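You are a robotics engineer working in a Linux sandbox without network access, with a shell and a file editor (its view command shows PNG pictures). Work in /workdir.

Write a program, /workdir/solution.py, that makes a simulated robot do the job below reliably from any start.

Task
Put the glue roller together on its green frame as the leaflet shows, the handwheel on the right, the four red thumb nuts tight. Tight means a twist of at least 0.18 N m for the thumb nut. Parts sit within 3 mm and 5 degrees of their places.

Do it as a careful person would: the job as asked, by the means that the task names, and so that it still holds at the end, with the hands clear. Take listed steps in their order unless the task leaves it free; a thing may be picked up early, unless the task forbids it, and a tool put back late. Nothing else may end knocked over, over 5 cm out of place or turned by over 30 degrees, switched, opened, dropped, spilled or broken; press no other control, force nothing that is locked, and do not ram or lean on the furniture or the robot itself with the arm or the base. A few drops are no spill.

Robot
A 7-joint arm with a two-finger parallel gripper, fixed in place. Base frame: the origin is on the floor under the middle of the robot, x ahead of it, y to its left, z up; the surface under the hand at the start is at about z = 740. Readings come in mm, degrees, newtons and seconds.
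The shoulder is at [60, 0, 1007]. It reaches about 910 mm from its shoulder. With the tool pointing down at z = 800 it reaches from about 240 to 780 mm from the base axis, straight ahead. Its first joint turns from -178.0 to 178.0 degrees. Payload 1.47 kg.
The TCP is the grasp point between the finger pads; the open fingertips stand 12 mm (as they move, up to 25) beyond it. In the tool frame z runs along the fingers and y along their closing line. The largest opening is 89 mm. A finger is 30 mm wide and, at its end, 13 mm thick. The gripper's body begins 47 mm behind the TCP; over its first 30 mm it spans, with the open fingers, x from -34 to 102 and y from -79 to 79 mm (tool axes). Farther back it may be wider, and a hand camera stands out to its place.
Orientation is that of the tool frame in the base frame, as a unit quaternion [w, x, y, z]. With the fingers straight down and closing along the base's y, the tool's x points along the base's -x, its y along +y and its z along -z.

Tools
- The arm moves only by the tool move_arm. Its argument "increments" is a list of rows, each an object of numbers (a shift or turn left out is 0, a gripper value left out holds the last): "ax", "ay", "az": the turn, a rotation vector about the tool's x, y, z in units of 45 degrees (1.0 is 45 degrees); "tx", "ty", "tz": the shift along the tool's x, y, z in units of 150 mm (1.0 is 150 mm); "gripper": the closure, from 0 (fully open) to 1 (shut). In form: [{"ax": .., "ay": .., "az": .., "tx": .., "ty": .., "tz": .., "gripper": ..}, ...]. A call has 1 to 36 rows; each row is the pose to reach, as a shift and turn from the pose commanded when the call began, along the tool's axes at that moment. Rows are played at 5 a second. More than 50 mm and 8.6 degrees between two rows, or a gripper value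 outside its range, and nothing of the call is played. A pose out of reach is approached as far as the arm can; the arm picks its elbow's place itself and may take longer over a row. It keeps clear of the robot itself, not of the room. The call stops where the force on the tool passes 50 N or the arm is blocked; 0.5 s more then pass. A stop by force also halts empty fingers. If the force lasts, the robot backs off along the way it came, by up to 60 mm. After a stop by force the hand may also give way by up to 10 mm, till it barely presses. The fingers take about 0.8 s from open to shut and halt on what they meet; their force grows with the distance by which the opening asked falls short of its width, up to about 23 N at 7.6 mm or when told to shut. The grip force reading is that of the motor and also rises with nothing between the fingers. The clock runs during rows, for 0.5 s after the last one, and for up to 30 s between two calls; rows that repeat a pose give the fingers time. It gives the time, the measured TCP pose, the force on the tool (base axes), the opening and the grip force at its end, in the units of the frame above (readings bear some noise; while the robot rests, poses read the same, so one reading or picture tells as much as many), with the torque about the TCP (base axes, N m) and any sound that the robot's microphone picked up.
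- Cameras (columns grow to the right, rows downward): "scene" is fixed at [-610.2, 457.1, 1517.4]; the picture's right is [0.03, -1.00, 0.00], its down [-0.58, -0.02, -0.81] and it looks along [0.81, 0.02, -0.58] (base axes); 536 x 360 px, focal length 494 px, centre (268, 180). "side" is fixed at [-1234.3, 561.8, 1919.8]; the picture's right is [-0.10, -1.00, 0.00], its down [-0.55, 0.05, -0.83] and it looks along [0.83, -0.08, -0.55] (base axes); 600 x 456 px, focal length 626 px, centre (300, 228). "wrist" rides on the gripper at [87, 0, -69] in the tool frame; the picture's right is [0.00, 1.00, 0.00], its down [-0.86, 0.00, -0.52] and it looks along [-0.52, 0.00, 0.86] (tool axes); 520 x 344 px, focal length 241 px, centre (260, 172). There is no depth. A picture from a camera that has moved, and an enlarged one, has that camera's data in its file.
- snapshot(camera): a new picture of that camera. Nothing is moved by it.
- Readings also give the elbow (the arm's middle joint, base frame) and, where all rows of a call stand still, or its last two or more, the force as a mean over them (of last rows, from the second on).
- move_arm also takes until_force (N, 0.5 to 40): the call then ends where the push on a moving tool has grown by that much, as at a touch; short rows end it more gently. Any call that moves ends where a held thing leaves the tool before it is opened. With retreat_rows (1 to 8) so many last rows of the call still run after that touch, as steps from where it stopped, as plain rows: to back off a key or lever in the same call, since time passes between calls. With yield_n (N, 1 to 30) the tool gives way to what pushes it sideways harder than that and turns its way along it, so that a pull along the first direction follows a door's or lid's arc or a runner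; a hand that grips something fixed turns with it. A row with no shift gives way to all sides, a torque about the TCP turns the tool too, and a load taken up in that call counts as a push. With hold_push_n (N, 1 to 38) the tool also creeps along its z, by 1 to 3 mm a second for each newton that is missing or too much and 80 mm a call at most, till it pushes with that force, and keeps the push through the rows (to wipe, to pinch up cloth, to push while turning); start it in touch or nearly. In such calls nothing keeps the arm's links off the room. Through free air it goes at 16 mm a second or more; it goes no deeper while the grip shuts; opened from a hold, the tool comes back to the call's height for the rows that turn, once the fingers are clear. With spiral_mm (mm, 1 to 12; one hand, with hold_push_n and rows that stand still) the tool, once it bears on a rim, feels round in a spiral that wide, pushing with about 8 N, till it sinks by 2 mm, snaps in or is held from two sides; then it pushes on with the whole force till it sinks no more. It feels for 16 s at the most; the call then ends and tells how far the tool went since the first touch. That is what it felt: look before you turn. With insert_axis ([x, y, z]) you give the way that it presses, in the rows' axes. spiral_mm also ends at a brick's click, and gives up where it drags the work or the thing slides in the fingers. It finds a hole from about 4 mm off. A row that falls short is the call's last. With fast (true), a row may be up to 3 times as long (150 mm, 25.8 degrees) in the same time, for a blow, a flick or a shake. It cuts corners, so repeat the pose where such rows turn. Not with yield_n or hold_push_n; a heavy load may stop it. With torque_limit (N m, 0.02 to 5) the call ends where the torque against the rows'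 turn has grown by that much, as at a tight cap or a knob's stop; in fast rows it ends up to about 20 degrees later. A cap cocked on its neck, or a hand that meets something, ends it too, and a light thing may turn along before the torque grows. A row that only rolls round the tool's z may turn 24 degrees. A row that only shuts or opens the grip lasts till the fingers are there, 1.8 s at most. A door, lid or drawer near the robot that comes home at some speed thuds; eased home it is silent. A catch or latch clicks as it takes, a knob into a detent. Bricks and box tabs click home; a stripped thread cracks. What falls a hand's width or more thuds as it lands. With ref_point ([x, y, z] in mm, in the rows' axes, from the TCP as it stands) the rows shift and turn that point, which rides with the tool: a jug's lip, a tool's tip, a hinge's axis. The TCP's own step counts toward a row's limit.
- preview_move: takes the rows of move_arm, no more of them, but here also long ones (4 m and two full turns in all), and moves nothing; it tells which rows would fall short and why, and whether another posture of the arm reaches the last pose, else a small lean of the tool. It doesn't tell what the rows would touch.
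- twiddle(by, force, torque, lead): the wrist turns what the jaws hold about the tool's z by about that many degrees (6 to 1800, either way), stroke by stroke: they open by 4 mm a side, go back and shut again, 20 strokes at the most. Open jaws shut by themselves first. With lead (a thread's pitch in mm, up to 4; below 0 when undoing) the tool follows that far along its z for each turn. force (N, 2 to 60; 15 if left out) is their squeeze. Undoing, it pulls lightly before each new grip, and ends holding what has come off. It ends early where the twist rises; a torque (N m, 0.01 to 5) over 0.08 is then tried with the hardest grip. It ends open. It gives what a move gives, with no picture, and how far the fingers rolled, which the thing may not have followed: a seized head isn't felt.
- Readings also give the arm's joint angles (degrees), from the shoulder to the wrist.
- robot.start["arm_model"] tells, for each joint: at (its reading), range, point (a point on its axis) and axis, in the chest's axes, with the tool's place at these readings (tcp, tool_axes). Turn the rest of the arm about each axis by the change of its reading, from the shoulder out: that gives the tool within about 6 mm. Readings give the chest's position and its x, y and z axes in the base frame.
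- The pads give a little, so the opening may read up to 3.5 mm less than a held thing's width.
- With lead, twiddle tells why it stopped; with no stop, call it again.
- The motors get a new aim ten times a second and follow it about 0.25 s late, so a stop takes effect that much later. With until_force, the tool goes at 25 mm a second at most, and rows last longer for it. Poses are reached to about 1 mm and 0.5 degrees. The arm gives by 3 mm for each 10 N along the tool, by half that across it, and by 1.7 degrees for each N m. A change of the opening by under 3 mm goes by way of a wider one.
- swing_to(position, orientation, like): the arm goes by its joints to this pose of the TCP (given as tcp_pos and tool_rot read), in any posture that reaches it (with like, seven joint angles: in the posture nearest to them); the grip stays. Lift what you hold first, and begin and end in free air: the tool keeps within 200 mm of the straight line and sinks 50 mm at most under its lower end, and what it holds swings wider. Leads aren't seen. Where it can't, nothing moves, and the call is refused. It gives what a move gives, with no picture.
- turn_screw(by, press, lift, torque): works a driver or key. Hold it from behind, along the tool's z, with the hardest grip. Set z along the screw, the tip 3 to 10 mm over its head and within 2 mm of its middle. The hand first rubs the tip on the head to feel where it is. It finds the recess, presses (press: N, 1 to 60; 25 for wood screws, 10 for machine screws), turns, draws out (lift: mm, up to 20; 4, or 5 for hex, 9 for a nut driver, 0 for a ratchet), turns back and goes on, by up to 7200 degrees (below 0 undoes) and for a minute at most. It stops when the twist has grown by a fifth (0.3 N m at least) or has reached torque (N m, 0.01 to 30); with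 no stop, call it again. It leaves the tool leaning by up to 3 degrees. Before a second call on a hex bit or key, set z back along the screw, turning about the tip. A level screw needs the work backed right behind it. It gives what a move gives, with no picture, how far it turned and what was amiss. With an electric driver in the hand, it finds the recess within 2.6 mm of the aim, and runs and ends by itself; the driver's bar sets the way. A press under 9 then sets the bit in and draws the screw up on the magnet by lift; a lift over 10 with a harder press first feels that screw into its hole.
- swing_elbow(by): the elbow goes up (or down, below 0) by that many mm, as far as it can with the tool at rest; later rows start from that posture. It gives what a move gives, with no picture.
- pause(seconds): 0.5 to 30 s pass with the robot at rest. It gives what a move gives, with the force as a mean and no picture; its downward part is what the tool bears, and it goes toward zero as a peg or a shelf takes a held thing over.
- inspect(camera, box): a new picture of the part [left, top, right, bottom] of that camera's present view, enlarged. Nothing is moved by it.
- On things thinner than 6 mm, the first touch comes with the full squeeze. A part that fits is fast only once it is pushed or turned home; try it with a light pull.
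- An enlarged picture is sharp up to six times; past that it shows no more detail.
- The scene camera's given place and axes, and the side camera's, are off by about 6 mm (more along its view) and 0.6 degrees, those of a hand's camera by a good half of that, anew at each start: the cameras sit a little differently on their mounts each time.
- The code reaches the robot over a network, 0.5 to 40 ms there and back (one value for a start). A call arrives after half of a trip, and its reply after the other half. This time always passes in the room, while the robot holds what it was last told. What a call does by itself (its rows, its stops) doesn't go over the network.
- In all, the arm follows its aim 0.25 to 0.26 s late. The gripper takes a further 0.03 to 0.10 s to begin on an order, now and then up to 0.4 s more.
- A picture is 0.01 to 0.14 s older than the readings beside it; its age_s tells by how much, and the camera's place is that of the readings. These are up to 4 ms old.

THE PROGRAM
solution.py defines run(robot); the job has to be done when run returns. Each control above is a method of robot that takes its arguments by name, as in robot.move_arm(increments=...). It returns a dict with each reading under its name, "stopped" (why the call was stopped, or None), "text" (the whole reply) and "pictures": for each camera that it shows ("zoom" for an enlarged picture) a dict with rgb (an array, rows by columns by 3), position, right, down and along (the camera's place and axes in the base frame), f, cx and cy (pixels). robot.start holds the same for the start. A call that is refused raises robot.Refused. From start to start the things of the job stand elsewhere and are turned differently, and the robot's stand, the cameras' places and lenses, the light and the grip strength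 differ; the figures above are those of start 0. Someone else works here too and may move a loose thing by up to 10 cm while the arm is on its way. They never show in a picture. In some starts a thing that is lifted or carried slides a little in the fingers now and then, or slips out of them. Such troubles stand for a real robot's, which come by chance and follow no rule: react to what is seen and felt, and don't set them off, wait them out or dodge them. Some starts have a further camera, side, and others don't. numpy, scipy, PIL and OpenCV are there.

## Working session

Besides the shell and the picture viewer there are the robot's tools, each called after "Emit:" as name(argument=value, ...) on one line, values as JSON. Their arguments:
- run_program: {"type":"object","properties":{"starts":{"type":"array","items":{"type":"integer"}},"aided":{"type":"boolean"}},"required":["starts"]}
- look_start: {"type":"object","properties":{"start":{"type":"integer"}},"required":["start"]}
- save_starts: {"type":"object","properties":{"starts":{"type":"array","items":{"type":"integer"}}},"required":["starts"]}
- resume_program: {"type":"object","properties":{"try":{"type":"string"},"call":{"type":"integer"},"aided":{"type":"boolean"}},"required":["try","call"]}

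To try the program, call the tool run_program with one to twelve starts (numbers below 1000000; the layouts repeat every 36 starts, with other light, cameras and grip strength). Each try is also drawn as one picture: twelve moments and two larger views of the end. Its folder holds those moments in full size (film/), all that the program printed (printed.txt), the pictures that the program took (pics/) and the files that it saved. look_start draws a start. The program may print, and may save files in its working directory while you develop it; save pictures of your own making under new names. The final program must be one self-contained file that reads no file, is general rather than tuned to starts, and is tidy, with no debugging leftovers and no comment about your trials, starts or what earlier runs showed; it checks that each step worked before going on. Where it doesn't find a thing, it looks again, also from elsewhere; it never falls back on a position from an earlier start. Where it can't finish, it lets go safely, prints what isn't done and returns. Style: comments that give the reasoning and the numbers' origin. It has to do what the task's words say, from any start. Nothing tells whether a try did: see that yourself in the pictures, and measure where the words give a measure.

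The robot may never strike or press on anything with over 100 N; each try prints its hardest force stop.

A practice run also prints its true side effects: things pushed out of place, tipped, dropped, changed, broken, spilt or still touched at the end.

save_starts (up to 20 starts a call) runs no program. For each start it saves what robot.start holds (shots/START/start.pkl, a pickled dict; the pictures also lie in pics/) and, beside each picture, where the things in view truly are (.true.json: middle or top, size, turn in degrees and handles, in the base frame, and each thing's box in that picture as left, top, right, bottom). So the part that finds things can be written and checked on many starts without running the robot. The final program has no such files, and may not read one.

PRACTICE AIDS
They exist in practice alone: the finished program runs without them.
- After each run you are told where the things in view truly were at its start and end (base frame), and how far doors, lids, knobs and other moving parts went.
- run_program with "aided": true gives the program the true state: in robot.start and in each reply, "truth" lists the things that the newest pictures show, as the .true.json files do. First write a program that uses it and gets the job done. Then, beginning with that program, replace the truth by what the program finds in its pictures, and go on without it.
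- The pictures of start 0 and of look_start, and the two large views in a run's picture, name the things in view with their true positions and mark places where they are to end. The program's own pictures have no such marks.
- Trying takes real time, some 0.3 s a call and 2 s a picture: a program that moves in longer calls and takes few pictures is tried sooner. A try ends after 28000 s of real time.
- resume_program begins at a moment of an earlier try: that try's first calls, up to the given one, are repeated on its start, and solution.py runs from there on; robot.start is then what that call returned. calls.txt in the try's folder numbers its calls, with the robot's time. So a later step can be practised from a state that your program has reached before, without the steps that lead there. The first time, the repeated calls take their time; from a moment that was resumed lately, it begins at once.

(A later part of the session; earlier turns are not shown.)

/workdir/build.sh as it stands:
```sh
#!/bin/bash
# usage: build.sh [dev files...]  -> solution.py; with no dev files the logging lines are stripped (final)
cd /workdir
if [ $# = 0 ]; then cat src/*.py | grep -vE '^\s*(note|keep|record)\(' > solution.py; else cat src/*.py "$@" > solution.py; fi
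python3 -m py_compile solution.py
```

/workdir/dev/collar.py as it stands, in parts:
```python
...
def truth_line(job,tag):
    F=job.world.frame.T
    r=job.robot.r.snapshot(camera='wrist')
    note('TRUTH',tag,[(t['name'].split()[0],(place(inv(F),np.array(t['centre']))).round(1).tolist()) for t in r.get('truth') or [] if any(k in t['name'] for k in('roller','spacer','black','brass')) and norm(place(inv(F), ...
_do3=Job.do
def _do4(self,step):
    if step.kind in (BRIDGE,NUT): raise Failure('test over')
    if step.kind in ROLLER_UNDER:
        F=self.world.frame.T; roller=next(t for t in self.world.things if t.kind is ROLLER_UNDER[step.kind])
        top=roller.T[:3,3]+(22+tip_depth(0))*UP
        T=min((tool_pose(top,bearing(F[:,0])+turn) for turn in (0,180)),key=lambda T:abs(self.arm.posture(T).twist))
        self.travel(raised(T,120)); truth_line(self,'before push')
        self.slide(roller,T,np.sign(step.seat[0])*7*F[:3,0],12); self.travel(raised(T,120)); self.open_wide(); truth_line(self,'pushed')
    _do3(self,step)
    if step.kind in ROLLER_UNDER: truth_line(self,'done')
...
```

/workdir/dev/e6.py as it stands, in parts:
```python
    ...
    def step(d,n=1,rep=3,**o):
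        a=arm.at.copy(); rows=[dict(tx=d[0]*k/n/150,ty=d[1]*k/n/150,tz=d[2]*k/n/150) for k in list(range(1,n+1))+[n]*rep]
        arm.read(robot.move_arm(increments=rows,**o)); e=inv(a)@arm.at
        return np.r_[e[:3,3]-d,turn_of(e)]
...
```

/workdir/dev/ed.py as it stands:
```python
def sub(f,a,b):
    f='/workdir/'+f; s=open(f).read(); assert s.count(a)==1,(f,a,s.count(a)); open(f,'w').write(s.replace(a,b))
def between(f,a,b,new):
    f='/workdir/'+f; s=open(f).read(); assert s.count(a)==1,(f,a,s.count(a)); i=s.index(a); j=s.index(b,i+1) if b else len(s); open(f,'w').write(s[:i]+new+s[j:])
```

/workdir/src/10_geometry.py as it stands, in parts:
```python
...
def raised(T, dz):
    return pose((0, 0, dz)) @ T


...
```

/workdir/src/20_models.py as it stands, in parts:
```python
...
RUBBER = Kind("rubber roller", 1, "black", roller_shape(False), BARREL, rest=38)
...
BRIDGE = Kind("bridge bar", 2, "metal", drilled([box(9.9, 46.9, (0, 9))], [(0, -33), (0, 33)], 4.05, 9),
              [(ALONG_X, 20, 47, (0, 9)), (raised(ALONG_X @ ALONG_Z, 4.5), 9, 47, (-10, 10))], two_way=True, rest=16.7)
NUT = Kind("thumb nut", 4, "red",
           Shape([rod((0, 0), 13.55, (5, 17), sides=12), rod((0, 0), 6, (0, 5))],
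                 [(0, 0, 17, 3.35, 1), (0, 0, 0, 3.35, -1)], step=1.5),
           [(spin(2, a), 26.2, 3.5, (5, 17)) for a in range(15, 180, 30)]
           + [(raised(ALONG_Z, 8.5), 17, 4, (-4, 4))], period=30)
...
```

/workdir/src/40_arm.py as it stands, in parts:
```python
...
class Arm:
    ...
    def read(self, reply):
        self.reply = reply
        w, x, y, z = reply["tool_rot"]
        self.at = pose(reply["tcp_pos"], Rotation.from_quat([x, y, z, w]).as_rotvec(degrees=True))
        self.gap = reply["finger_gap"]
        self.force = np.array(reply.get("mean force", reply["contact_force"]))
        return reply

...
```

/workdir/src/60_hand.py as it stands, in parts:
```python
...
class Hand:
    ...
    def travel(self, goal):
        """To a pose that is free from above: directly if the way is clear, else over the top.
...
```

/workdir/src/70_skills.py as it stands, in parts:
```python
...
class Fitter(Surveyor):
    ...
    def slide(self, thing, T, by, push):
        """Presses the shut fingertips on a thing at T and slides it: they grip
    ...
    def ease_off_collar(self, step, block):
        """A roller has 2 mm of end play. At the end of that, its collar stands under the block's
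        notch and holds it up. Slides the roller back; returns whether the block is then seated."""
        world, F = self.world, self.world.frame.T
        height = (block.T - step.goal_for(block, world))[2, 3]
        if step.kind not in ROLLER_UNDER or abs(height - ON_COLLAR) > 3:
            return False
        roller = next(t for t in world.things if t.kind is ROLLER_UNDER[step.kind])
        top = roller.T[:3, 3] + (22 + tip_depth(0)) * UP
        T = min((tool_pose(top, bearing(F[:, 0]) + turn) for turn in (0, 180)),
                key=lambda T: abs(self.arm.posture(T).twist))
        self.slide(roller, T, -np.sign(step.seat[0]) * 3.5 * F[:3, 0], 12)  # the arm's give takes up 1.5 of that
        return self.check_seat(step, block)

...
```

```bash
cd /workdir; for s in 182 52 120 145 163 140; do echo "--- $s"; dev/L 035_start$s 230 | awk '/^== white/{on=1} on' | grep '^==\|^seat\|^dragged\|^TRUTH\|^PRINT\|^down' | awk '/^down/{d=$0;n++;next} {if(d){print n, d; d="";n=0} print}' | grep -v "^TRUTH.*\[\]" | cut -c1-170; done
```

```text
--- 182
== white spacer block 695.0
TRUTH before push [('steel', [10.8, 1.0, 49.0]), ('brass', [84.8, -0.1, 39.9]), ('brass', [-85.2, 0.0, 40.1]), ('black', [18.8, 81.0, 11.0])]
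dragged [ 3.86 3.22 -0.29] [-0. 7. -0.01] [ 0.6 -4.74 11.94]
TRUTH pushed [('steel', [9.8, -0.0, 49.0]), ('brass', [84.8, -0.1, 39.9]), ('brass', [-85.2, 0.0, 40.1]), ('black', [18.8, 81.0, 11.0])]
2 down [-0.1, -0.3, 0.9, 0.0, -0.1, -0.3] [ 0.3 -0.3 0.3]
seat [-0.6, -0.0, -0.2, 0.1, 0.3, -0.5] 0.95 2 [(0.95, -0.2), (0.78, 3.8)]
TRUTH check True [('steel', [9.8, -0.0, 49.0]), ('brass', [84.8, -0.1, 39.9]), ('white', [-85.2, -0.0, 87.1]), ('brass', [-85.2, 0.0, 40.1]), ('black', [18.8, 81.0, 11.0]
TRUTH done [('steel', [9.8, -0.0, 49.0]), ('brass', [84.8, -0.1, 39.9]), ('white', [-85.2, -0.0, 87.1]), ('brass', [-85.2, 0.0, 40.1]), ('black', [18.8, 81.0, 11.0])]
== white spacer block 807.5
TRUTH before push [('steel', [9.8, -0.0, 49.0]), ('brass', [84.8, -0.1, 39.9]), ('white', [-85.2, -0.0, 87.1]), ('brass', [-85.2, 0.0, 40.1]), ('black', [18.8, 81.0, 11.0
dragged [ 2.86 -0.78 -0.09] [ 0. -7. 0.01] [-0.32 5.73 11.77]
TRUTH pushed [('steel', [10.8, -0.0, 49.0]), ('brass', [84.8, -0.1, 39.9]), ('white', [-85.2, -0.0, 87.1]), ('brass', [-85.2, 0.0, 40.1]), ('black', [18.8, 81.0, 11.0])]
2 down [0.0, 0.0, 0.9, -0.0, -0.1, 0.2] [-0.16 -0.53 2.19]
seat [-0.2, 0.1, -0.4, 0.0, 0.0, 0.4] 0.97 2 [(0.97, -0.4), (0.82, 3.7)]
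TRUTH check True [('steel', [10.8, -0.0, 49.0]), ('brass', [84.8, -0.1, 39.9]), ('white', [-85.2, -0.0, 87.1]), ('brass', [-85.2, 0.0, 40.1]), ('white', [84.8, -0.1, 86.9
TRUTH done [('steel', [10.8, -0.0, 49.0]), ('brass', [84.8, -0.1, 39.9]), ('white', [-85.2, -0.0, 87.1]), ('brass', [-85.2, 0.0, 40.1]), ('white', [84.8, -0.1, 86.9]), ('
== rubber roller 920.5
1 down [-0.4, -0.4, 0.2, -0.0, -0.1, 0.1] [-0.3 -0.6 -3.3]
seat [-0.6, -0.4, -0.4, -0.4, 0.2, -0.2] 0.94 2 [(0.94, -0.4)]
== black 997.4
TRUTH before push [('steel', [10.8, -0.0, 49.0]), ('rubber', [-0.1, 0.9, 123.0]), ('brass', [84.8, -0.1, 39.9]), ('white', [-85.2, -0.0, 87.1]), ('brass', [-85.2, 0.0, 40
dragged [ 3. 2.73 -0.49] [-0. 7. -0.01] [-0.9 -5.78 11.97]
TRUTH pushed [('steel', [10.8, -0.0, 49.0]), ('rubber', [-0.1, -0.1, 123.0]), ('brass', [84.8, -0.1, 39.9]), ('white', [-85.2, -0.0, 87.1]), ('brass', [-85.2, 0.0, 40.1])
2 down [-0.3, -0.3, 0.5, -0.1, 0.2, -0.1] [-0.2 -0.4 -0. ]
seat [-0.5, 0.1, -0.1, 0.3, 0.3, 0.0] 0.97 2 [(0.97, -0.1), (0.93, -0.1)]
TRUTH check True [('steel', [10.8, -0.0, 49.0]), ('rubber', [-0.1, -0.1, 123.0]), ('brass', [84.8, -0.1, 39.9]), ('white', [-85.2, -0.0, 87.1]), ('black', [-85.1, -0.1, 1
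TRUTH done [('steel', [10.8, -0.0, 49.0]), ('rubber', [-0.1, -0.1, 123.0]), ('brass', [84.8, -0.1, 39.9]), ('white', [-85.2, -0.0, 87.1]), ('black', [-85.1, -0.1, 135.1])
== black 1097.4
TRUTH before push [('steel', [10.8, -0.0, 49.0]), ('rubber', [-0.1, -0.1, 123.0]), ('brass', [84.8, -0.1, 39.9]), ('white', [-85.2, -0.0, 87.1]), ('black', [-85.1, -0.1, 
dragged [ 1.5 -0.87 -0.39] [ 0. -7. 0.01] [ 0.1 5.49 11.93]
TRUTH pushed [('steel', [10.8, -0.0, 49.0]), ('rubber', [-0.1, -0.1, 123.0]), ('brass', [84.8, -0.1, 39.9]), ('white', [-85.2, -0.0, 87.1]), ('black', [-85.1, -0.1, 135.1
2 down [0.2, 0.2, 1.4, -0.1, 0.3, 0.1] [-0.7 0. 0.3]
seat [0.1, -0.2, -0.5, -0.0, 0.3, 0.3] 0.98 2 [(0.98, -0.5), (0.94, -0.5)]
TRUTH check True [('steel', [10.8, -0.0, 49.0]), ('rubber', [-0.1, -0.1, 123.0]), ('brass', [84.8, -0.1, 39.9]), ('white', [-85.2, -0.0, 87.1]), ('black', [-85.1, -0.1, 1
TRUTH done [('steel', [10.8, -0.0, 49.0]), ('rubber', [-0.1, -0.1, 123.0]), ('brass', [84.8, -0.1, 39.9]), ('white', [-85.2, -0.0, 87.1]), ('black', [-85.1, -0.1, 135.1])
== bridge bar 1261.4
PRINT Stopped: test over. Not done: bridge bar, bridge bar, thumb nut, thumb nut, thumb nut, thumb nut
--- 52
== white spacer block 895.2
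TRUTH before push [('steel', [13.6, -0.3, 49.0]), ('brass', [-84.4, -0.3, 39.9]), ('brass', [85.6, -0.3, 40.1])]
dragged [ 2.38 6.7 -0.2 ] [-0. 7. 0.] [ 0.78 -5.52 12.58]
TRUTH pushed [('steel', [9.6, -0.3, 49.0]), ('brass', [-84.4, -0.3, 39.9]), ('brass', [85.6, -0.3, 40.1])]
PRINT white spacer block: row 8: the held thing left the tool
2 down [-0.3, -0.1, -0.3, 0.2, 0.0, -0.0] [ 0.25 -0.01 1.63]
seat [0.1, -0.4, -0.1, 0.0, 0.3, 0.1] 0.95 2 [(0.95, -0.1), (0.81, 1.8)]
TRUTH check True [('steel', [9.6, -0.3, 49.0]), ('brass', [-84.4, -0.3, 39.9]), ('white', [-84.4, -0.3, 86.9]), ('brass', [85.6, -0.3, 40.1])]
TRUTH done [('steel', [9.6, -0.3, 49.0]), ('brass', [-84.4, -0.3, 39.9]), ('white', [-84.4, -0.3, 86.9]), ('brass', [85.6, -0.3, 40.1])]
== white spacer block 1163.8
TRUTH before push [('steel', [9.6, -0.3, 49.0]), ('brass', [-84.4, -0.3, 39.9]), ('white', [-84.4, -0.3, 86.9]), ('brass', [85.6, -0.3, 40.1])]
dragged [ 1.48 -0.5 -0.1 ] [ 0. -7. -0.] [-0.08 4.96 12.11]
TRUTH pushed [('steel', [13.6, -0.3, 49.0]), ('brass', [-84.4, -0.3, 39.9]), ('white', [-84.4, -0.3, 86.9]), ('brass', [85.6, -0.3, 40.1])]
2 down [-0.1, -0.5, 1.1, -0.0, -0.1, 0.1] [ 0.7 0.1 -0.5]
seat [0.0, -0.3, -0.1, 0.1, 0.3, -0.8] 0.95 2 [(0.95, -0.1), (0.8, 3.8)]
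TRUTH check True [('steel', [13.6, -0.3, 49.0]), ('brass', [-84.4, -0.3, 39.9]), ('white', [-84.4, -0.3, 86.9]), ('brass', [85.6, -0.3, 40.1]), ('white', [85.6, -0.3, 87.
TRUTH done [('steel', [13.6, -0.3, 49.0]), ('brass', [-84.4, -0.3, 39.9]), ('white', [-84.4, -0.3, 86.9]), ('brass', [85.6, -0.3, 40.1]), ('white', [85.6, -0.3, 87.1])]
== rubber roller 1328.9
1 down [-0.8, -0.7, 0.3, 0.1, 0.0, -0.0] [-0.6 -1. -2.2]
seat [-0.4, -1.0, -0.5, -0.5, 0.0, 0.1] 0.93 2 [(0.93, -0.5)]
== black 1405.3
TRUTH before push [('steel', [13.6, -0.3, 49.0]), ('rubber', [1.6, 0.7, 123.0]), ('brass', [-84.4, -0.3, 39.9]), ('white', [-84.4, -0.3, 86.9]), ('brass', [85.6, -0.3, 40
dragged [ 2.6 6.05 -0.3 ] [-0. 7. 0.] [-0.14 -6.98 12. ]
TRUTH pushed [('steel', [13.6, -0.3, 49.0]), ('rubber', [0.6, 0.7, 123.0]), ('brass', [-84.4, -0.3, 39.9]), ('white', [-84.4, -0.3, 86.9]), ('brass', [85.6, -0.3, 40.1]),
PRINT black: row 10: the held thing left the tool
2 down [-0.8, 0.5, 2.8, 0.3, 0.2, -0.2] [-0. -0.3 0.7]
seat [-0.2, 0.2, -0.8, 0.1, 0.0, -0.3] 0.95 2 [(0.95, -0.8), (0.91, -0.8)]
TRUTH check True [('steel', [13.6, -0.3, 49.0]), ('rubber', [0.6, 0.7, 123.0]), ('brass', [-84.4, -0.3, 39.9]), ('white', [-84.4, -0.3, 86.9]), ('brass', [85.6, -0.3, 40.
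TRUTH done [('steel', [13.6, -0.3, 49.0]), ('rubber', [0.6, 0.7, 123.0]), ('brass', [-84.4, -0.3, 39.9]), ('white', [-84.4, -0.3, 86.9]), ('brass', [85.6, -0.3, 40.1]), (
== black 1594.0
TRUTH before push [('steel', [13.6, -0.3, 49.0]), ('rubber', [0.6, 0.7, 123.0]), ('brass', [-84.4, -0.3, 39.9]), ('white', [-84.4, -0.3, 86.9]), ('brass', [85.6, -0.3, 40
dragged [ 1.1 -1.85 -0.2 ] [ 0. -7. -0.] [ 0.01 5.09 11.1 ]
TRUTH pushed [('steel', [14.6, -0.3, 49.0]), ('rubber', [1.6, 0.7, 123.0]), ('brass', [-84.4, -0.3, 39.9]), ('white', [-84.4, -0.3, 86.9]), ('brass', [85.6, -0.3, 40.1]),
3 down [-0.1, -0.9, 2.1, -0.4, -0.1, -0.0] [0.7 0.5 0.4]
seat [0.4, 0.4, -0.3, 0.1, 0.2, 0.1] 0.95 2 [(0.95, -0.3), (0.91, -0.3)]
TRUTH check True [('steel', [14.6, -0.3, 49.0]), ('rubber', [1.6, 0.7, 123.0]), ('brass', [-84.4, -0.3, 39.9]), ('white', [-84.4, -0.3, 86.9]), ('black', [85.5, -0.3, 135
TRUTH done [('steel', [14.6, -0.3, 49.0]), ('rubber', [1.6, 0.7, 123.0]), ('brass', [-84.4, -0.3, 39.9]), ('white', [-84.4, -0.3, 86.9]), ('black', [85.5, -0.3, 135.1]), 
== bridge bar 1699.5
PRINT Stopped: test over. Not done: bridge bar, bridge bar, thumb nut, thumb nut, thumb nut, thumb nut
--- 120
== white spacer block 726.8
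TRUTH before push [('steel', [13.0, -0.1, 49.0]), ('brass', [-84.6, 0.0, 40.0]), ('brass', [86.6, -0.1, 40.1])]
dragged [ 0.58 4.96 -0.2 ] [-4.95 4.95 0. ] [ 4.53 -4.35 11.99]
TRUTH pushed [('steel', [10.2, -0.1, 49.0]), ('brass', [-84.6, 0.0, 40.0]), ('brass', [85.2, -0.1, 40.0])]
8 down [-0.5, 0.4, 3.6, 0.1, 0.0, -0.0] [ 0.92 0.78 -0.4 ]
seat [0.1, 0.2, 3.7, 0.1, 0.5, 0.0] 0.96 2 [(0.96, 3.7), (0.92, 3.7)]
TRUTH check False [('steel', [10.2, -0.1, 49.0]), ('brass', [-84.6, 0.0, 40.0]), ('brass', [85.2, -0.1, 40.0]), ('white', [-84.6, 0.0, 91.0])]
dragged [ 1.98 1.26 -0.2 ] [ 2.48 -2.47 -0. ] [-1.59 1.61 12.18]
seat [-0.2, 0.5, 3.7, 0.3, 0.8, 0.2] 0.97 2 [(0.97, 3.7), (0.93, 3.7)]
TRUTH check False [('steel', [10.2, -0.1, 49.0]), ('brass', [-84.6, 0.0, 40.0]), ('brass', [85.2, -0.1, 40.0]), ('white', [-84.6, 0.0, 91.0])]
2 down [-0.7, 0.3, 0.3, -0.0, -0.1, -0.0] [ 0.43 -0.15 2.13]
seat [0.4, 0.1, 0.3, 0.0, 0.2, 0.5] 0.96 2 [(0.96, 0.3), (0.83, 1.0)]
TRUTH check True [('steel', [10.2, -0.1, 49.0]), ('brass', [-84.6, 0.0, 40.0]), ('brass', [85.2, -0.1, 40.0]), ('white', [-84.6, 0.0, 87.0])]
TRUTH done [('steel', [10.2, -0.1, 49.0]), ('brass', [-84.6, 0.0, 40.0]), ('brass', [85.2, -0.1, 40.0]), ('white', [-84.6, 0.0, 87.0])]
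== white spacer block 993.1
TRUTH before push [('steel', [10.2, -0.1, 49.0]), ('brass', [-84.6, 0.0, 40.0]), ('brass', [85.2, -0.1, 40.0]), ('white', [-84.6, 0.0, 87.0])]
dragged [ 3.28 0.96 -0.2 ] [ 4.95 -4.95 -0. ] [-4.03 4.07 12.13]
TRUTH pushed [('steel', [14.4, -0.1, 49.0]), ('brass', [-84.6, 0.0, 40.0]), ('brass', [86.6, -0.1, 40.1]), ('white', [-84.6, 0.0, 87.0])]
3 down [-0.6, 0.4, 0.7, 0.2, 0.2, -0.0] [ 2.43 -4.66 5.57]
seat [-0.0, -0.1, 0.0, 0.1, 0.0, 0.7] 0.96 2 [(0.96, 0.0), (0.84, 2.0)]
TRUTH check True [('steel', [14.4, -0.1, 49.0]), ('brass', [-84.6, 0.0, 40.0]), ('white', [85.8, 0.6, 87.1]), ('brass', [86.6, -0.1, 40.1]), ('white', [-84.6, 0.0, 87.0])
TRUTH done [('steel', [14.4, -0.1, 49.0]), ('brass', [-84.6, 0.0, 40.0]), ('white', [85.8, 0.6, 87.1]), ('brass', [86.6, -0.1, 40.1]), ('white', [-84.6, 0.0, 87.0])]
== rubber roller 1107.5
1 down [-0.0, -0.5, 0.2, -0.0, 0.0, -0.2] [ 0.14 0.12 -1.04]
seat [0.0, -0.2, -0.1, 0.1, 0.0, -0.1] 0.89 2 [(0.89, -0.1)]
== black 1178.7
TRUTH before push [('steel', [14.4, -0.1, 49.0]), ('rubber', [1.0, 0.6, 123.0]), ('brass', [-84.6, 0.0, 40.0]), ('white', [85.8, 0.6, 87.1]), ('brass', [86.6, -0.1, 40.1]
dragged [-0.86 5.48 -0.4 ] [-4.95 4.95 0. ] [ 4.55 -5.08 11.51]
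TRUTH pushed [('steel', [14.4, -0.1, 49.0]), ('rubber', [0.3, -0.1, 123.0]), ('brass', [-84.6, 0.0, 40.0]), ('white', [85.8, 0.6, 87.1]), ('brass', [86.6, -0.1, 40.1]), (
5 down [0.3, 0.7, 0.5, 0.2, 0.2, 0.0] [1.47 2.43 4.76]
seat [-0.4, -0.1, -0.5, 0.2, -0.3, 0.1] 0.96 2 [(0.96, -0.5), (0.92, -0.5)]
TRUTH check True [('steel', [14.4, -0.1, 49.0]), ('rubber', [0.3, -0.1, 123.0]), ('brass', [-84.6, 0.0, 40.0]), ('white', [85.8, 0.6, 87.1]), ('black', [-84.6, 0.0, 135.0
TRUTH done [('steel', [14.4, -0.1, 49.0]), ('rubber', [0.3, -0.1, 123.0]), ('brass', [-84.6, 0.0, 40.0]), ('white', [85.8, 0.6, 87.1]), ('black', [-84.6, 0.0, 135.0]), ('
== black 1314.9
TRUTH before push [('steel', [14.4, -0.1, 49.0]), ('rubber', [0.3, -0.1, 123.0]), ('brass', [-84.6, 0.0, 40.0]), ('white', [85.8, 0.6, 87.1]), ('black', [-84.6, 0.0, 135.
dragged [ 2.74 -0.02 -0.2 ] [ 4.95 -4.95 -0. ] [-4.43 4.5 11.7 ]
TRUTH pushed [('steel', [14.4, -0.1, 49.0]), ('rubber', [1.0, 0.6, 123.0]), ('brass', [-84.6, 0.0, 40.0]), ('white', [85.8, 0.6, 87.1]), ('black', [-84.6, 0.0, 135.0]), (
3 down [-0.4, -0.5, 0.6, -0.1, 0.2, 0.1] [ 0.54 -0.94 3.75]
seat [0.2, 0.5, -0.3, 0.2, 0.3, 0.3] 0.99 2 [(0.99, -0.3), (0.67, 3.5)]
TRUTH check True [('steel', [14.4, -0.1, 49.0]), ('rubber', [1.0, 0.6, 123.0]), ('brass', [-84.6, 0.0, 40.0]), ('white', [85.8, 0.6, 87.1]), ('black', [-84.6, 0.0, 135.0]
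TRUTH done [('steel', [14.4, -0.1, 49.0]), ('rubber', [1.0, 0.6, 123.0]), ('brass', [-84.6, 0.0, 40.0]), ('white', [85.8, 0.6, 87.1]), ('black', [-84.6, 0.0, 135.0]), ('b
== bridge bar 1419.3
PRINT Stopped: test over. Not done: bridge bar, bridge bar, thumb nut, thumb nut, thumb nut, thumb nut
--- 145
== white spacer block 591.6
TRUTH before push [('steel', [11.7, 0.7, 49.0]), ('brass', [85.9, -0.1, 40.0]), ('brass', [-85.2, 0.0, 40.0])]
dragged [ 0.24 4.7 -0.2 ] [-4.95 4.95 0. ] [ 4.9 -3.79 11.53]
TRUTH pushed [('steel', [9.6, -0.1, 49.0]), ('brass', [85.2, 0.6, 40.0]), ('brass', [-85.2, 0.0, 40.0])]
8 down [-0.4, 1.4, 56.7, 0.1, 0.2, -0.0] [-0.21 3.04 -0. ]
seat [-0.6, -0.2, 3.4, -0.4, 0.8, 0.0] 0.96 2 [(0.96, 3.4), (0.92, 3.4)]
TRUTH check False [('steel', [9.6, -0.1, 49.0]), ('brass', [85.2, 0.6, 40.0]), ('white', [-84.5, -0.7, 91.0]), ('brass', [-85.2, 0.0, 40.0])]
dragged [ 1.44 2.5 -0.4 ] [ 2.48 -2.47 -0. ] [-4.47 3.78 11.9 ]
seat [-0.6, 0.2, 3.3, -0.1, 0.9, -0.3] 0.97 2 [(0.97, 3.3), (0.93, 3.3)]
TRUTH check False [('steel', [10.3, -0.8, 49.0]), ('brass', [85.9, -0.1, 40.0]), ('white', [-84.5, -0.7, 91.0]), ('brass', [-85.2, 0.0, 40.0])]
1 down [-0.4, 0.0, 0.2, -0.1, -0.1, 0.1] [-0.92 0.21 1.3 ]
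seat [-0.2, 0.0, -0.2, 0.0, 0.2, 0.3] 0.94 2 [(0.94, -0.2), (0.81, 1.9)]
TRUTH check True [('steel', [10.3, -0.8, 49.0]), ('brass', [85.9, -0.1, 40.0]), ('white', [-84.5, -0.7, 87.0]), ('brass', [-85.2, 0.0, 40.0])]
TRUTH done [('steel', [10.3, -0.8, 49.0]), ('brass', [85.9, -0.1, 40.0]), ('white', [-84.5, -0.7, 87.0]), ('brass', [-85.2, 0.0, 40.0])]
== white spacer block 825.6
TRUTH before push [('steel', [10.3, -0.8, 49.0]), ('brass', [85.9, -0.1, 40.0]), ('white', [-84.5, -0.7, 87.0]), ('brass', [-85.2, 0.0, 40.0])]
dragged [ 4.54 -0.5 -0.4 ] [ 4.95 -4.95 -0. ] [-3.37 3.61 12.39]
TRUTH pushed [('steel', [13.1, -0.8, 49.0]), ('brass', [85.9, -0.1, 40.0]), ('white', [-84.5, -0.7, 87.0]), ('brass', [-85.2, 0.0, 40.0])]
PRINT white spacer block: the white spacer block slipped out of the fingers
2 down [-0.0, 0.8, -0.7, 0.0, -0.0, -0.1] [-0.21 -0.64 0.6 ]
seat [0.2, 0.3, 0.2, -0.0, 0.0, -0.4] 0.95 2 [(0.95, -0.2), (0.8, 1.3)]
TRUTH check True [('steel', [13.1, -0.8, 49.0]), ('brass', [85.9, -0.1, 40.0]), ('white', [-84.5, -0.7, 87.0]), ('brass', [-85.2, 0.0, 40.0]), ('white', [84.5, -0.1, 87.0
TRUTH done [('steel', [13.1, -0.8, 49.0]), ('brass', [85.9, -0.1, 40.0]), ('white', [-84.5, -0.7, 87.0]), ('brass', [-85.2, 0.0, 40.0]), ('white', [84.5, -0.1, 87.0])]
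== rubber roller 1120.3
1 down [0.5, -0.4, 0.5, -0.2, -0.1, 0.0] [ 0.71 -0.43 -2.8 ]
seat [1.2, -0.7, -0.9, -1.4, 0.4, 0.4] 0.91 2 [(0.91, -0.9)]
== black 1186.8
TRUTH before push [('steel', [13.1, -0.8, 49.0]), ('rubber', [-1.0, 0.7, 123.0]), ('brass', [85.9, -0.1, 40.0]), ('white', [-84.5, -0.7, 87.0]), ('brass', [-85.2, 0.0, 40
dragged [-0.86 5.71 -0.2 ] [-4.95 4.95 0. ] [ 4.41 -5.53 11.67]
TRUTH pushed [('steel', [13.1, -0.8, 49.0]), ('rubber', [-1.7, -0.0, 123.0]), ('brass', [85.9, -0.1, 40.0]), ('white', [-85.2, 0.0, 87.0]), ('brass', [-85.2, 0.0, 40.0]),
1 down [0.1, -0.3, 0.7, -0.1, -0.1, 0.1] [-0.49 0.35 -0. ]
seat [0.2, 0.5, -0.4, 0.1, 0.9, 0.3] 0.97 2 [(0.97, -0.4), (0.93, -0.4)]
TRUTH check True [('steel', [13.1, -0.8, 49.0]), ('rubber', [-1.7, -0.0, 123.0]), ('brass', [85.9, -0.1, 40.0]), ('white', [-85.2, 0.0, 87.0]), ('brass', [-85.2, 0.0, 40.
TRUTH done [('steel', [13.1, -0.8, 49.0]), ('rubber', [-1.7, -0.0, 123.0]), ('brass', [85.9, -0.1, 40.0]), ('white', [-85.2, 0.0, 87.0]), ('brass', [-85.2, 0.0, 40.0]), (
== black 1286.6
TRUTH before push [('steel', [13.1, -0.8, 49.0]), ('rubber', [-1.7, -0.0, 123.0]), ('brass', [85.9, -0.1, 40.0]), ('white', [-85.2, 0.0, 87.0]), ('brass', [-85.2, 0.0, 40
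dragged [ 3.44 -0.99 -0.1 ] [ 4.95 -4.95 -0. ] [-4.74 4.65 11.65]
TRUTH pushed [('steel', [13.1, -0.8, 49.0]), ('rubber', [-0.3, -0.0, 123.0]), ('brass', [85.9, -0.1, 40.0]), ('white', [-84.5, -0.7, 87.0]), ('brass', [-85.2, 0.0, 40.0])
2 down [0.3, 0.9, 0.6, 0.4, 0.2, -0.2] [-2.55 0.19 1.44]
seat [-0.1, 0.0, -0.5, -0.1, 0.5, -0.1] 0.98 2 [(0.98, -0.5), (0.94, -0.5)]
TRUTH check True [('steel', [13.1, -0.8, 49.0]), ('rubber', [-0.3, -0.0, 123.0]), ('brass', [85.9, -0.1, 40.0]), ('white', [-84.5, -0.7, 87.0]), ('black', [85.9, -0.1, 13
TRUTH done [('steel', [13.1, -0.8, 49.0]), ('rubber', [-0.3, -0.0, 123.0]), ('brass', [85.9, -0.1, 40.0]), ('white', [-84.5, -0.7, 87.0]), ('black', [85.9, -0.1, 135.0]),
== bridge bar 1377.0
PRINT Stopped: test over. Not done: bridge bar, bridge bar, thumb nut, thumb nut, thumb nut, thumb nut
--- 163
== white spacer block 786.6
TRUTH before push [('steel', [12.3, 0.6, 49.0]), ('brass', [85.3, -0.4, 40.0]), ('brass', [-84.7, -0.5, 40.0])]
dragged [ 2.95 2.31 -0.2 ] [ 0. 7. -0.] [ 0.1 -4.78 12.22]
TRUTH pushed [('steel', [12.3, -0.4, 49.0]), ('brass', [85.3, -0.4, 40.0]), ('brass', [-84.7, -0.5, 40.0])]
3 down [0.8, -0.2, 0.7, 0.0, 0.0, -0.1] [ 0.88 -7.65 5.87]
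seat [0.8, 0.3, -0.1, 0.0, -0.2, 0.8] 0.95 2 [(0.95, -0.1), (0.8, 3.6)]
TRUTH check True [('steel', [12.3, -0.4, 49.0]), ('brass', [85.3, -0.4, 40.0]), ('brass', [-84.7, -0.5, 40.0]), ('white', [-84.7, -0.5, 87.0])]
TRUTH done [('steel', [12.3, -0.4, 49.0]), ('brass', [85.3, -0.4, 40.0]), ('brass', [-84.7, -0.5, 40.0]), ('white', [-84.7, -0.5, 87.0])]
== white spacer block 923.5
TRUTH before push [('steel', [12.3, -0.4, 49.0]), ('brass', [85.3, -0.4, 40.0]), ('brass', [-84.7, -0.5, 40.0]), ('white', [-84.7, -0.5, 87.0])]
dragged [ 3.25 -2.29 -0.3 ] [-0. -7. 0.] [-1.35 5.5 11.75]
TRUTH pushed [('steel', [14.3, -0.4, 49.0]), ('brass', [85.3, -0.4, 40.0]), ('brass', [-84.7, -0.5, 40.0]), ('white', [-84.7, -0.5, 87.0])]
3 down [-0.3, 0.1, 0.8, 0.0, -0.3, 0.3] [-2.25 -2.07 4.15]
seat [-0.1, -0.2, -0.3, 0.0, -0.1, 0.8] 0.96 2 [(0.96, -0.3), (0.8, 3.7)]
TRUTH check True [('steel', [14.3, -0.4, 49.0]), ('brass', [85.3, -0.4, 40.0]), ('white', [85.3, -0.4, 87.0]), ('brass', [-84.7, -0.5, 40.0]), ('white', [-84.7, -0.5, 87.
TRUTH done [('steel', [14.3, -0.4, 49.0]), ('brass', [85.3, -0.4, 40.0]), ('white', [85.3, -0.4, 87.0]), ('brass', [-84.7, -0.5, 40.0]), ('white', [-84.7, -0.5, 87.0])]
== rubber roller 1038.2
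1 down [0.6, -0.4, -0.0, 0.0, -0.1, 0.2] [ 0.4 0.4 -0.97]
seat [0.1, -0.1, -0.5, -0.7, -0.3, 0.2] 0.91 2 [(0.91, -0.5)]
== black 1117.3
TRUTH before push [('steel', [14.3, -0.4, 49.0]), ('rubber', [0.3, -0.5, 123.0]), ('brass', [85.3, -0.4, 40.0]), ('white', [85.3, -0.4, 87.0]), ('brass', [-84.7, -0.5, 40
dragged [ 2.64 1.08 -0.3 ] [ 0. 7. -0.] [-0.78 -6.2 12.08]
TRUTH pushed [('steel', [14.3, -0.4, 49.0]), ('rubber', [0.3, -0.5, 123.0]), ('brass', [85.3, -0.4, 40.0]), ('white', [85.3, -0.4, 87.0]), ('brass', [-84.7, -0.5, 40.0]),
1 down [-0.6, -0.2, 0.7, 0.1, 0.1, 0.3] [-0.6 0.2 -0.1]
seat [-0.5, 0.3, -0.1, 0.2, 0.3, 0.1] 0.97 2 [(0.97, -0.1), (0.93, -0.1)]
TRUTH check True [('steel', [14.3, -0.4, 49.0]), ('rubber', [0.3, -0.5, 123.0]), ('brass', [85.3, -0.4, 40.0]), ('white', [85.3, -0.4, 87.0]), ('black', [-84.7, -0.5, 135
TRUTH done [('steel', [14.3, -0.4, 49.0]), ('rubber', [0.3, -0.5, 123.0]), ('brass', [85.3, -0.4, 40.0]), ('white', [85.3, -0.4, 87.0]), ('black', [-84.7, -0.5, 135.0]), 
== black 1221.9
TRUTH before push [('steel', [14.3, -0.4, 49.0]), ('rubber', [0.3, -0.5, 123.0]), ('brass', [85.3, -0.4, 40.0]), ('white', [85.3, -0.4, 87.0]), ('black', [-84.7, -0.5, 13
dragged [ 3.34 -0.72 -0.3 ] [-0. -7. 0.] [-0.62 7.28 12.13]
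TRUTH pushed [('steel', [14.3, -0.4, 49.0]), ('rubber', [0.3, -0.5, 123.0]), ('brass', [85.3, -0.4, 40.0]), ('white', [85.3, -0.4, 87.0]), ('black', [-84.7, -0.5, 135.0])
3 down [-0.9, -0.4, 0.7, -0.1, 0.2, 0.2] [-0.99 0.54 2.91]
seat [-0.3, 0.3, -0.7, 0.1, -0.2, 0.1] 0.98 2 [(0.98, -0.7), (0.95, -0.7)]
TRUTH check True [('steel', [14.3, -0.4, 49.0]), ('rubber', [0.3, -0.5, 123.0]), ('brass', [85.3, -0.4, 40.0]), ('white', [85.3, -0.4, 87.0]), ('black', [-84.7, -0.5, 135
TRUTH done [('steel', [14.3, -0.4, 49.0]), ('rubber', [0.3, -0.5, 123.0]), ('brass', [85.3, -0.4, 40.0]), ('white', [85.3, -0.4, 87.0]), ('black', [-84.7, -0.5, 135.0]), 
== bridge bar 1342.6
PRINT Stopped: test over. Not done: bridge bar, bridge bar, thumb nut, thumb nut, thumb nut, thumb nut
--- 140
== white spacer block 844.4
TRUTH before push [('steel', [12.3, -0.7, 49.0]), ('brass', [84.4, -0.6, 40.0]), ('brass', [-84.6, -0.0, 40.0])]
dragged [ 1.7 4.34 -0. ] [-4.95 4.95 -0. ] [ 2.77 -4.38 12.4 ]
TRUTH pushed [('steel', [9.4, -0.7, 49.0]), ('brass', [84.4, -0.6, 40.0]), ('brass', [-86.0, -0.0, 40.0])]
2 down [0.5, 0.1, 1.1, -0.1, -0.1, 0.1] [0.71 0.14 0.9 ]
seat [0.3, 0.3, -0.4, -0.0, 0.2, 0.1] 0.97 2 [(0.97, -0.4), (0.81, 3.7)]
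TRUTH check True [('steel', [9.4, -0.7, 49.0]), ('brass', [84.4, -0.6, 40.0]), ('white', [-85.3, -0.7, 87.0]), ('brass', [-86.0, -0.0, 40.0])]
TRUTH done [('steel', [9.4, -0.7, 49.0]), ('brass', [84.4, -0.6, 40.0]), ('white', [-85.3, -0.7, 87.0]), ('brass', [-86.0, -0.0, 40.0])]
== white spacer block 958.0
TRUTH before push [('steel', [9.4, -0.7, 49.0]), ('brass', [84.4, -0.6, 40.0]), ('white', [-85.3, -0.7, 87.0]), ('brass', [-86.0, -0.0, 40.0])]
dragged [ 4.3 -0.36 -0.1 ] [ 4.95 -4.95 0. ] [-2.84 3.72 11.89]
TRUTH pushed [('steel', [9.4, -0.7, 49.0]), ('brass', [85.1, 0.1, 40.0]), ('white', [-85.3, -0.7, 87.0]), ('brass', [-85.3, -0.7, 40.0])]
2 down [-0.3, -0.1, 0.9, -0.1, -0.0, 0.1] [-0.57 0.14 0.2 ]
seat [-0.4, 0.3, 0.1, 0.0, 0.1, 0.4] 0.94 2 [(0.94, 0.1), (0.81, 4.1)]
TRUTH check True [('steel', [9.4, -0.7, 49.0]), ('brass', [85.1, 0.1, 40.0]), ('white', [-85.3, -0.7, 87.0]), ('brass', [-85.3, -0.7, 40.0]), ('white', [85.1, 0.1, 87.0])
TRUTH done [('steel', [9.4, -0.7, 49.0]), ('brass', [85.1, 0.1, 40.0]), ('white', [-85.3, -0.7, 87.0]), ('brass', [-85.3, -0.7, 40.0]), ('white', [85.1, 0.1, 87.0])]
== rubber roller 1062.6
1 down [0.6, 0.8, 0.3, 0.0, -0.0, 0.0] [-0.07 -0.78 -2. ]
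seat [1.3, 1.1, -0.8, -0.9, 0.1, 0.1] 0.9 2 [(0.9, -0.8)]
== black 1128.5
TRUTH before push [('steel', [9.4, -0.7, 49.0]), ('rubber', [-1.8, -0.7, 123.0]), ('brass', [85.1, 0.1, 40.0]), ('white', [-85.3, -0.7, 87.0]), ('brass', [-85.3, -0.7, 40
dragged [ 1.53 2.15 -0.1 ] [-4.95 4.95 -0. ] [ 5.94 -6.47 12.12]
TRUTH pushed [('steel', [9.4, -0.7, 49.0]), ('rubber', [-1.8, -0.7, 123.0]), ('brass', [85.1, 0.1, 40.0]), ('white', [-85.3, -0.7, 87.0]), ('brass', [-86.0, -0.0, 40.0]),
1 down [-0.0, 0.1, 0.7, 0.4, -0.2, 0.2] [0.57 0.99 0.4 ]
seat [-0.2, -0.5, -0.5, -0.2, -0.0, 0.4] 0.98 2 [(0.98, -0.5), (0.94, -0.5)]
TRUTH check True [('steel', [9.4, -0.7, 49.0]), ('rubber', [-1.8, -0.7, 123.0]), ('brass', [85.1, 0.1, 40.0]), ('white', [-85.3, -0.7, 87.0]), ('brass', [-86.0, -0.0, 40.
TRUTH done [('steel', [9.4, -0.7, 49.0]), ('rubber', [-1.8, -0.7, 123.0]), ('brass', [85.1, 0.1, 40.0]), ('white', [-85.3, -0.7, 87.0]), ('brass', [-86.0, -0.0, 40.0]), (
== black 1225.8
TRUTH before push [('steel', [9.4, -0.7, 49.0]), ('rubber', [-1.8, -0.7, 123.0]), ('brass', [85.1, 0.1, 40.0]), ('white', [-85.3, -0.7, 87.0]), ('brass', [-86.0, -0.0, 40
dragged [ 2.43 1.45 -0.2 ] [ 4.95 -4.95 0. ] [-6.78 5.53 12.32]
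TRUTH pushed [('steel', [10.2, 0.0, 49.0]), ('rubber', [-1.1, 0.1, 123.0]), ('brass', [85.1, 0.1, 40.0]), ('white', [-84.6, -0.0, 87.0]), ('brass', [-84.6, -0.0, 40.0]), 
1 down [-0.3, -0.2, 2.0, -0.1, 0.1, 0.2] [-2.26 1.84 -1.3 ]
seat [-0.3, 0.3, -0.1, 0.0, 0.5, 0.0] 0.97 2 [(0.97, -0.1), (0.94, -0.1)]
TRUTH check True [('steel', [10.2, 0.0, 49.0]), ('rubber', [-1.1, 0.1, 123.0]), ('brass', [85.1, 0.1, 40.0]), ('white', [-84.6, -0.0, 87.0]), ('black', [85.1, 0.1, 135.0]
TRUTH done [('steel', [10.2, 0.0, 49.0]), ('rubber', [-1.1, 0.1, 123.0]), ('brass', [85.1, 0.1, 40.0]), ('white', [-84.6, -0.0, 87.0]), ('black', [85.1, 0.1, 135.0]), ('b
== bridge bar 1325.8
PRINT Stopped: test over. Not done: bridge bar, bridge bar, thumb nut, thumb nut, thumb nut, thumb nut
```

```bash
cd /workdir; cat > /tmp/e.py <<'EOF'
exec(open('dev/ed.py').read())
f='src/70_skills.py'
sub(f,'''-np.sign(step.seat[0]) * 3.5 * F[:3, 0], 12)  # the arm's give takes up 1.5 of that''','''-np.sign(step.seat[0]) * 7 * F[:3, 0], 12)  # arm and pads give by 4 or 5 of that''')
f='dev/collar.py'
sub(f,'''if any(k in t['name'] for k in('roller','spacer','black','brass'))''','''if any(k in t['name'] for k in('roller','spacer'))''')
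sub(f,'''    if step.kind in (BRIDGE,NUT): raise''','''    if step.kind in (RUBBER,BRIDGE,NUT): raise''')
sub(f,'''self.slide(roller,T,np.sign(step.seat[0])*7*F[:3,0],12);''','''self.slide(roller,T,np.sign(step.seat[0])*11*F[:3,0],12);''')
sub(f,'''        self.travel(raised(T,120)); truth_line(self,'before push')\n''','')
EOF
python3 /tmp/e.py; ./build.sh dev/hook.py dev/collar.py
```

```text
(no output)
```

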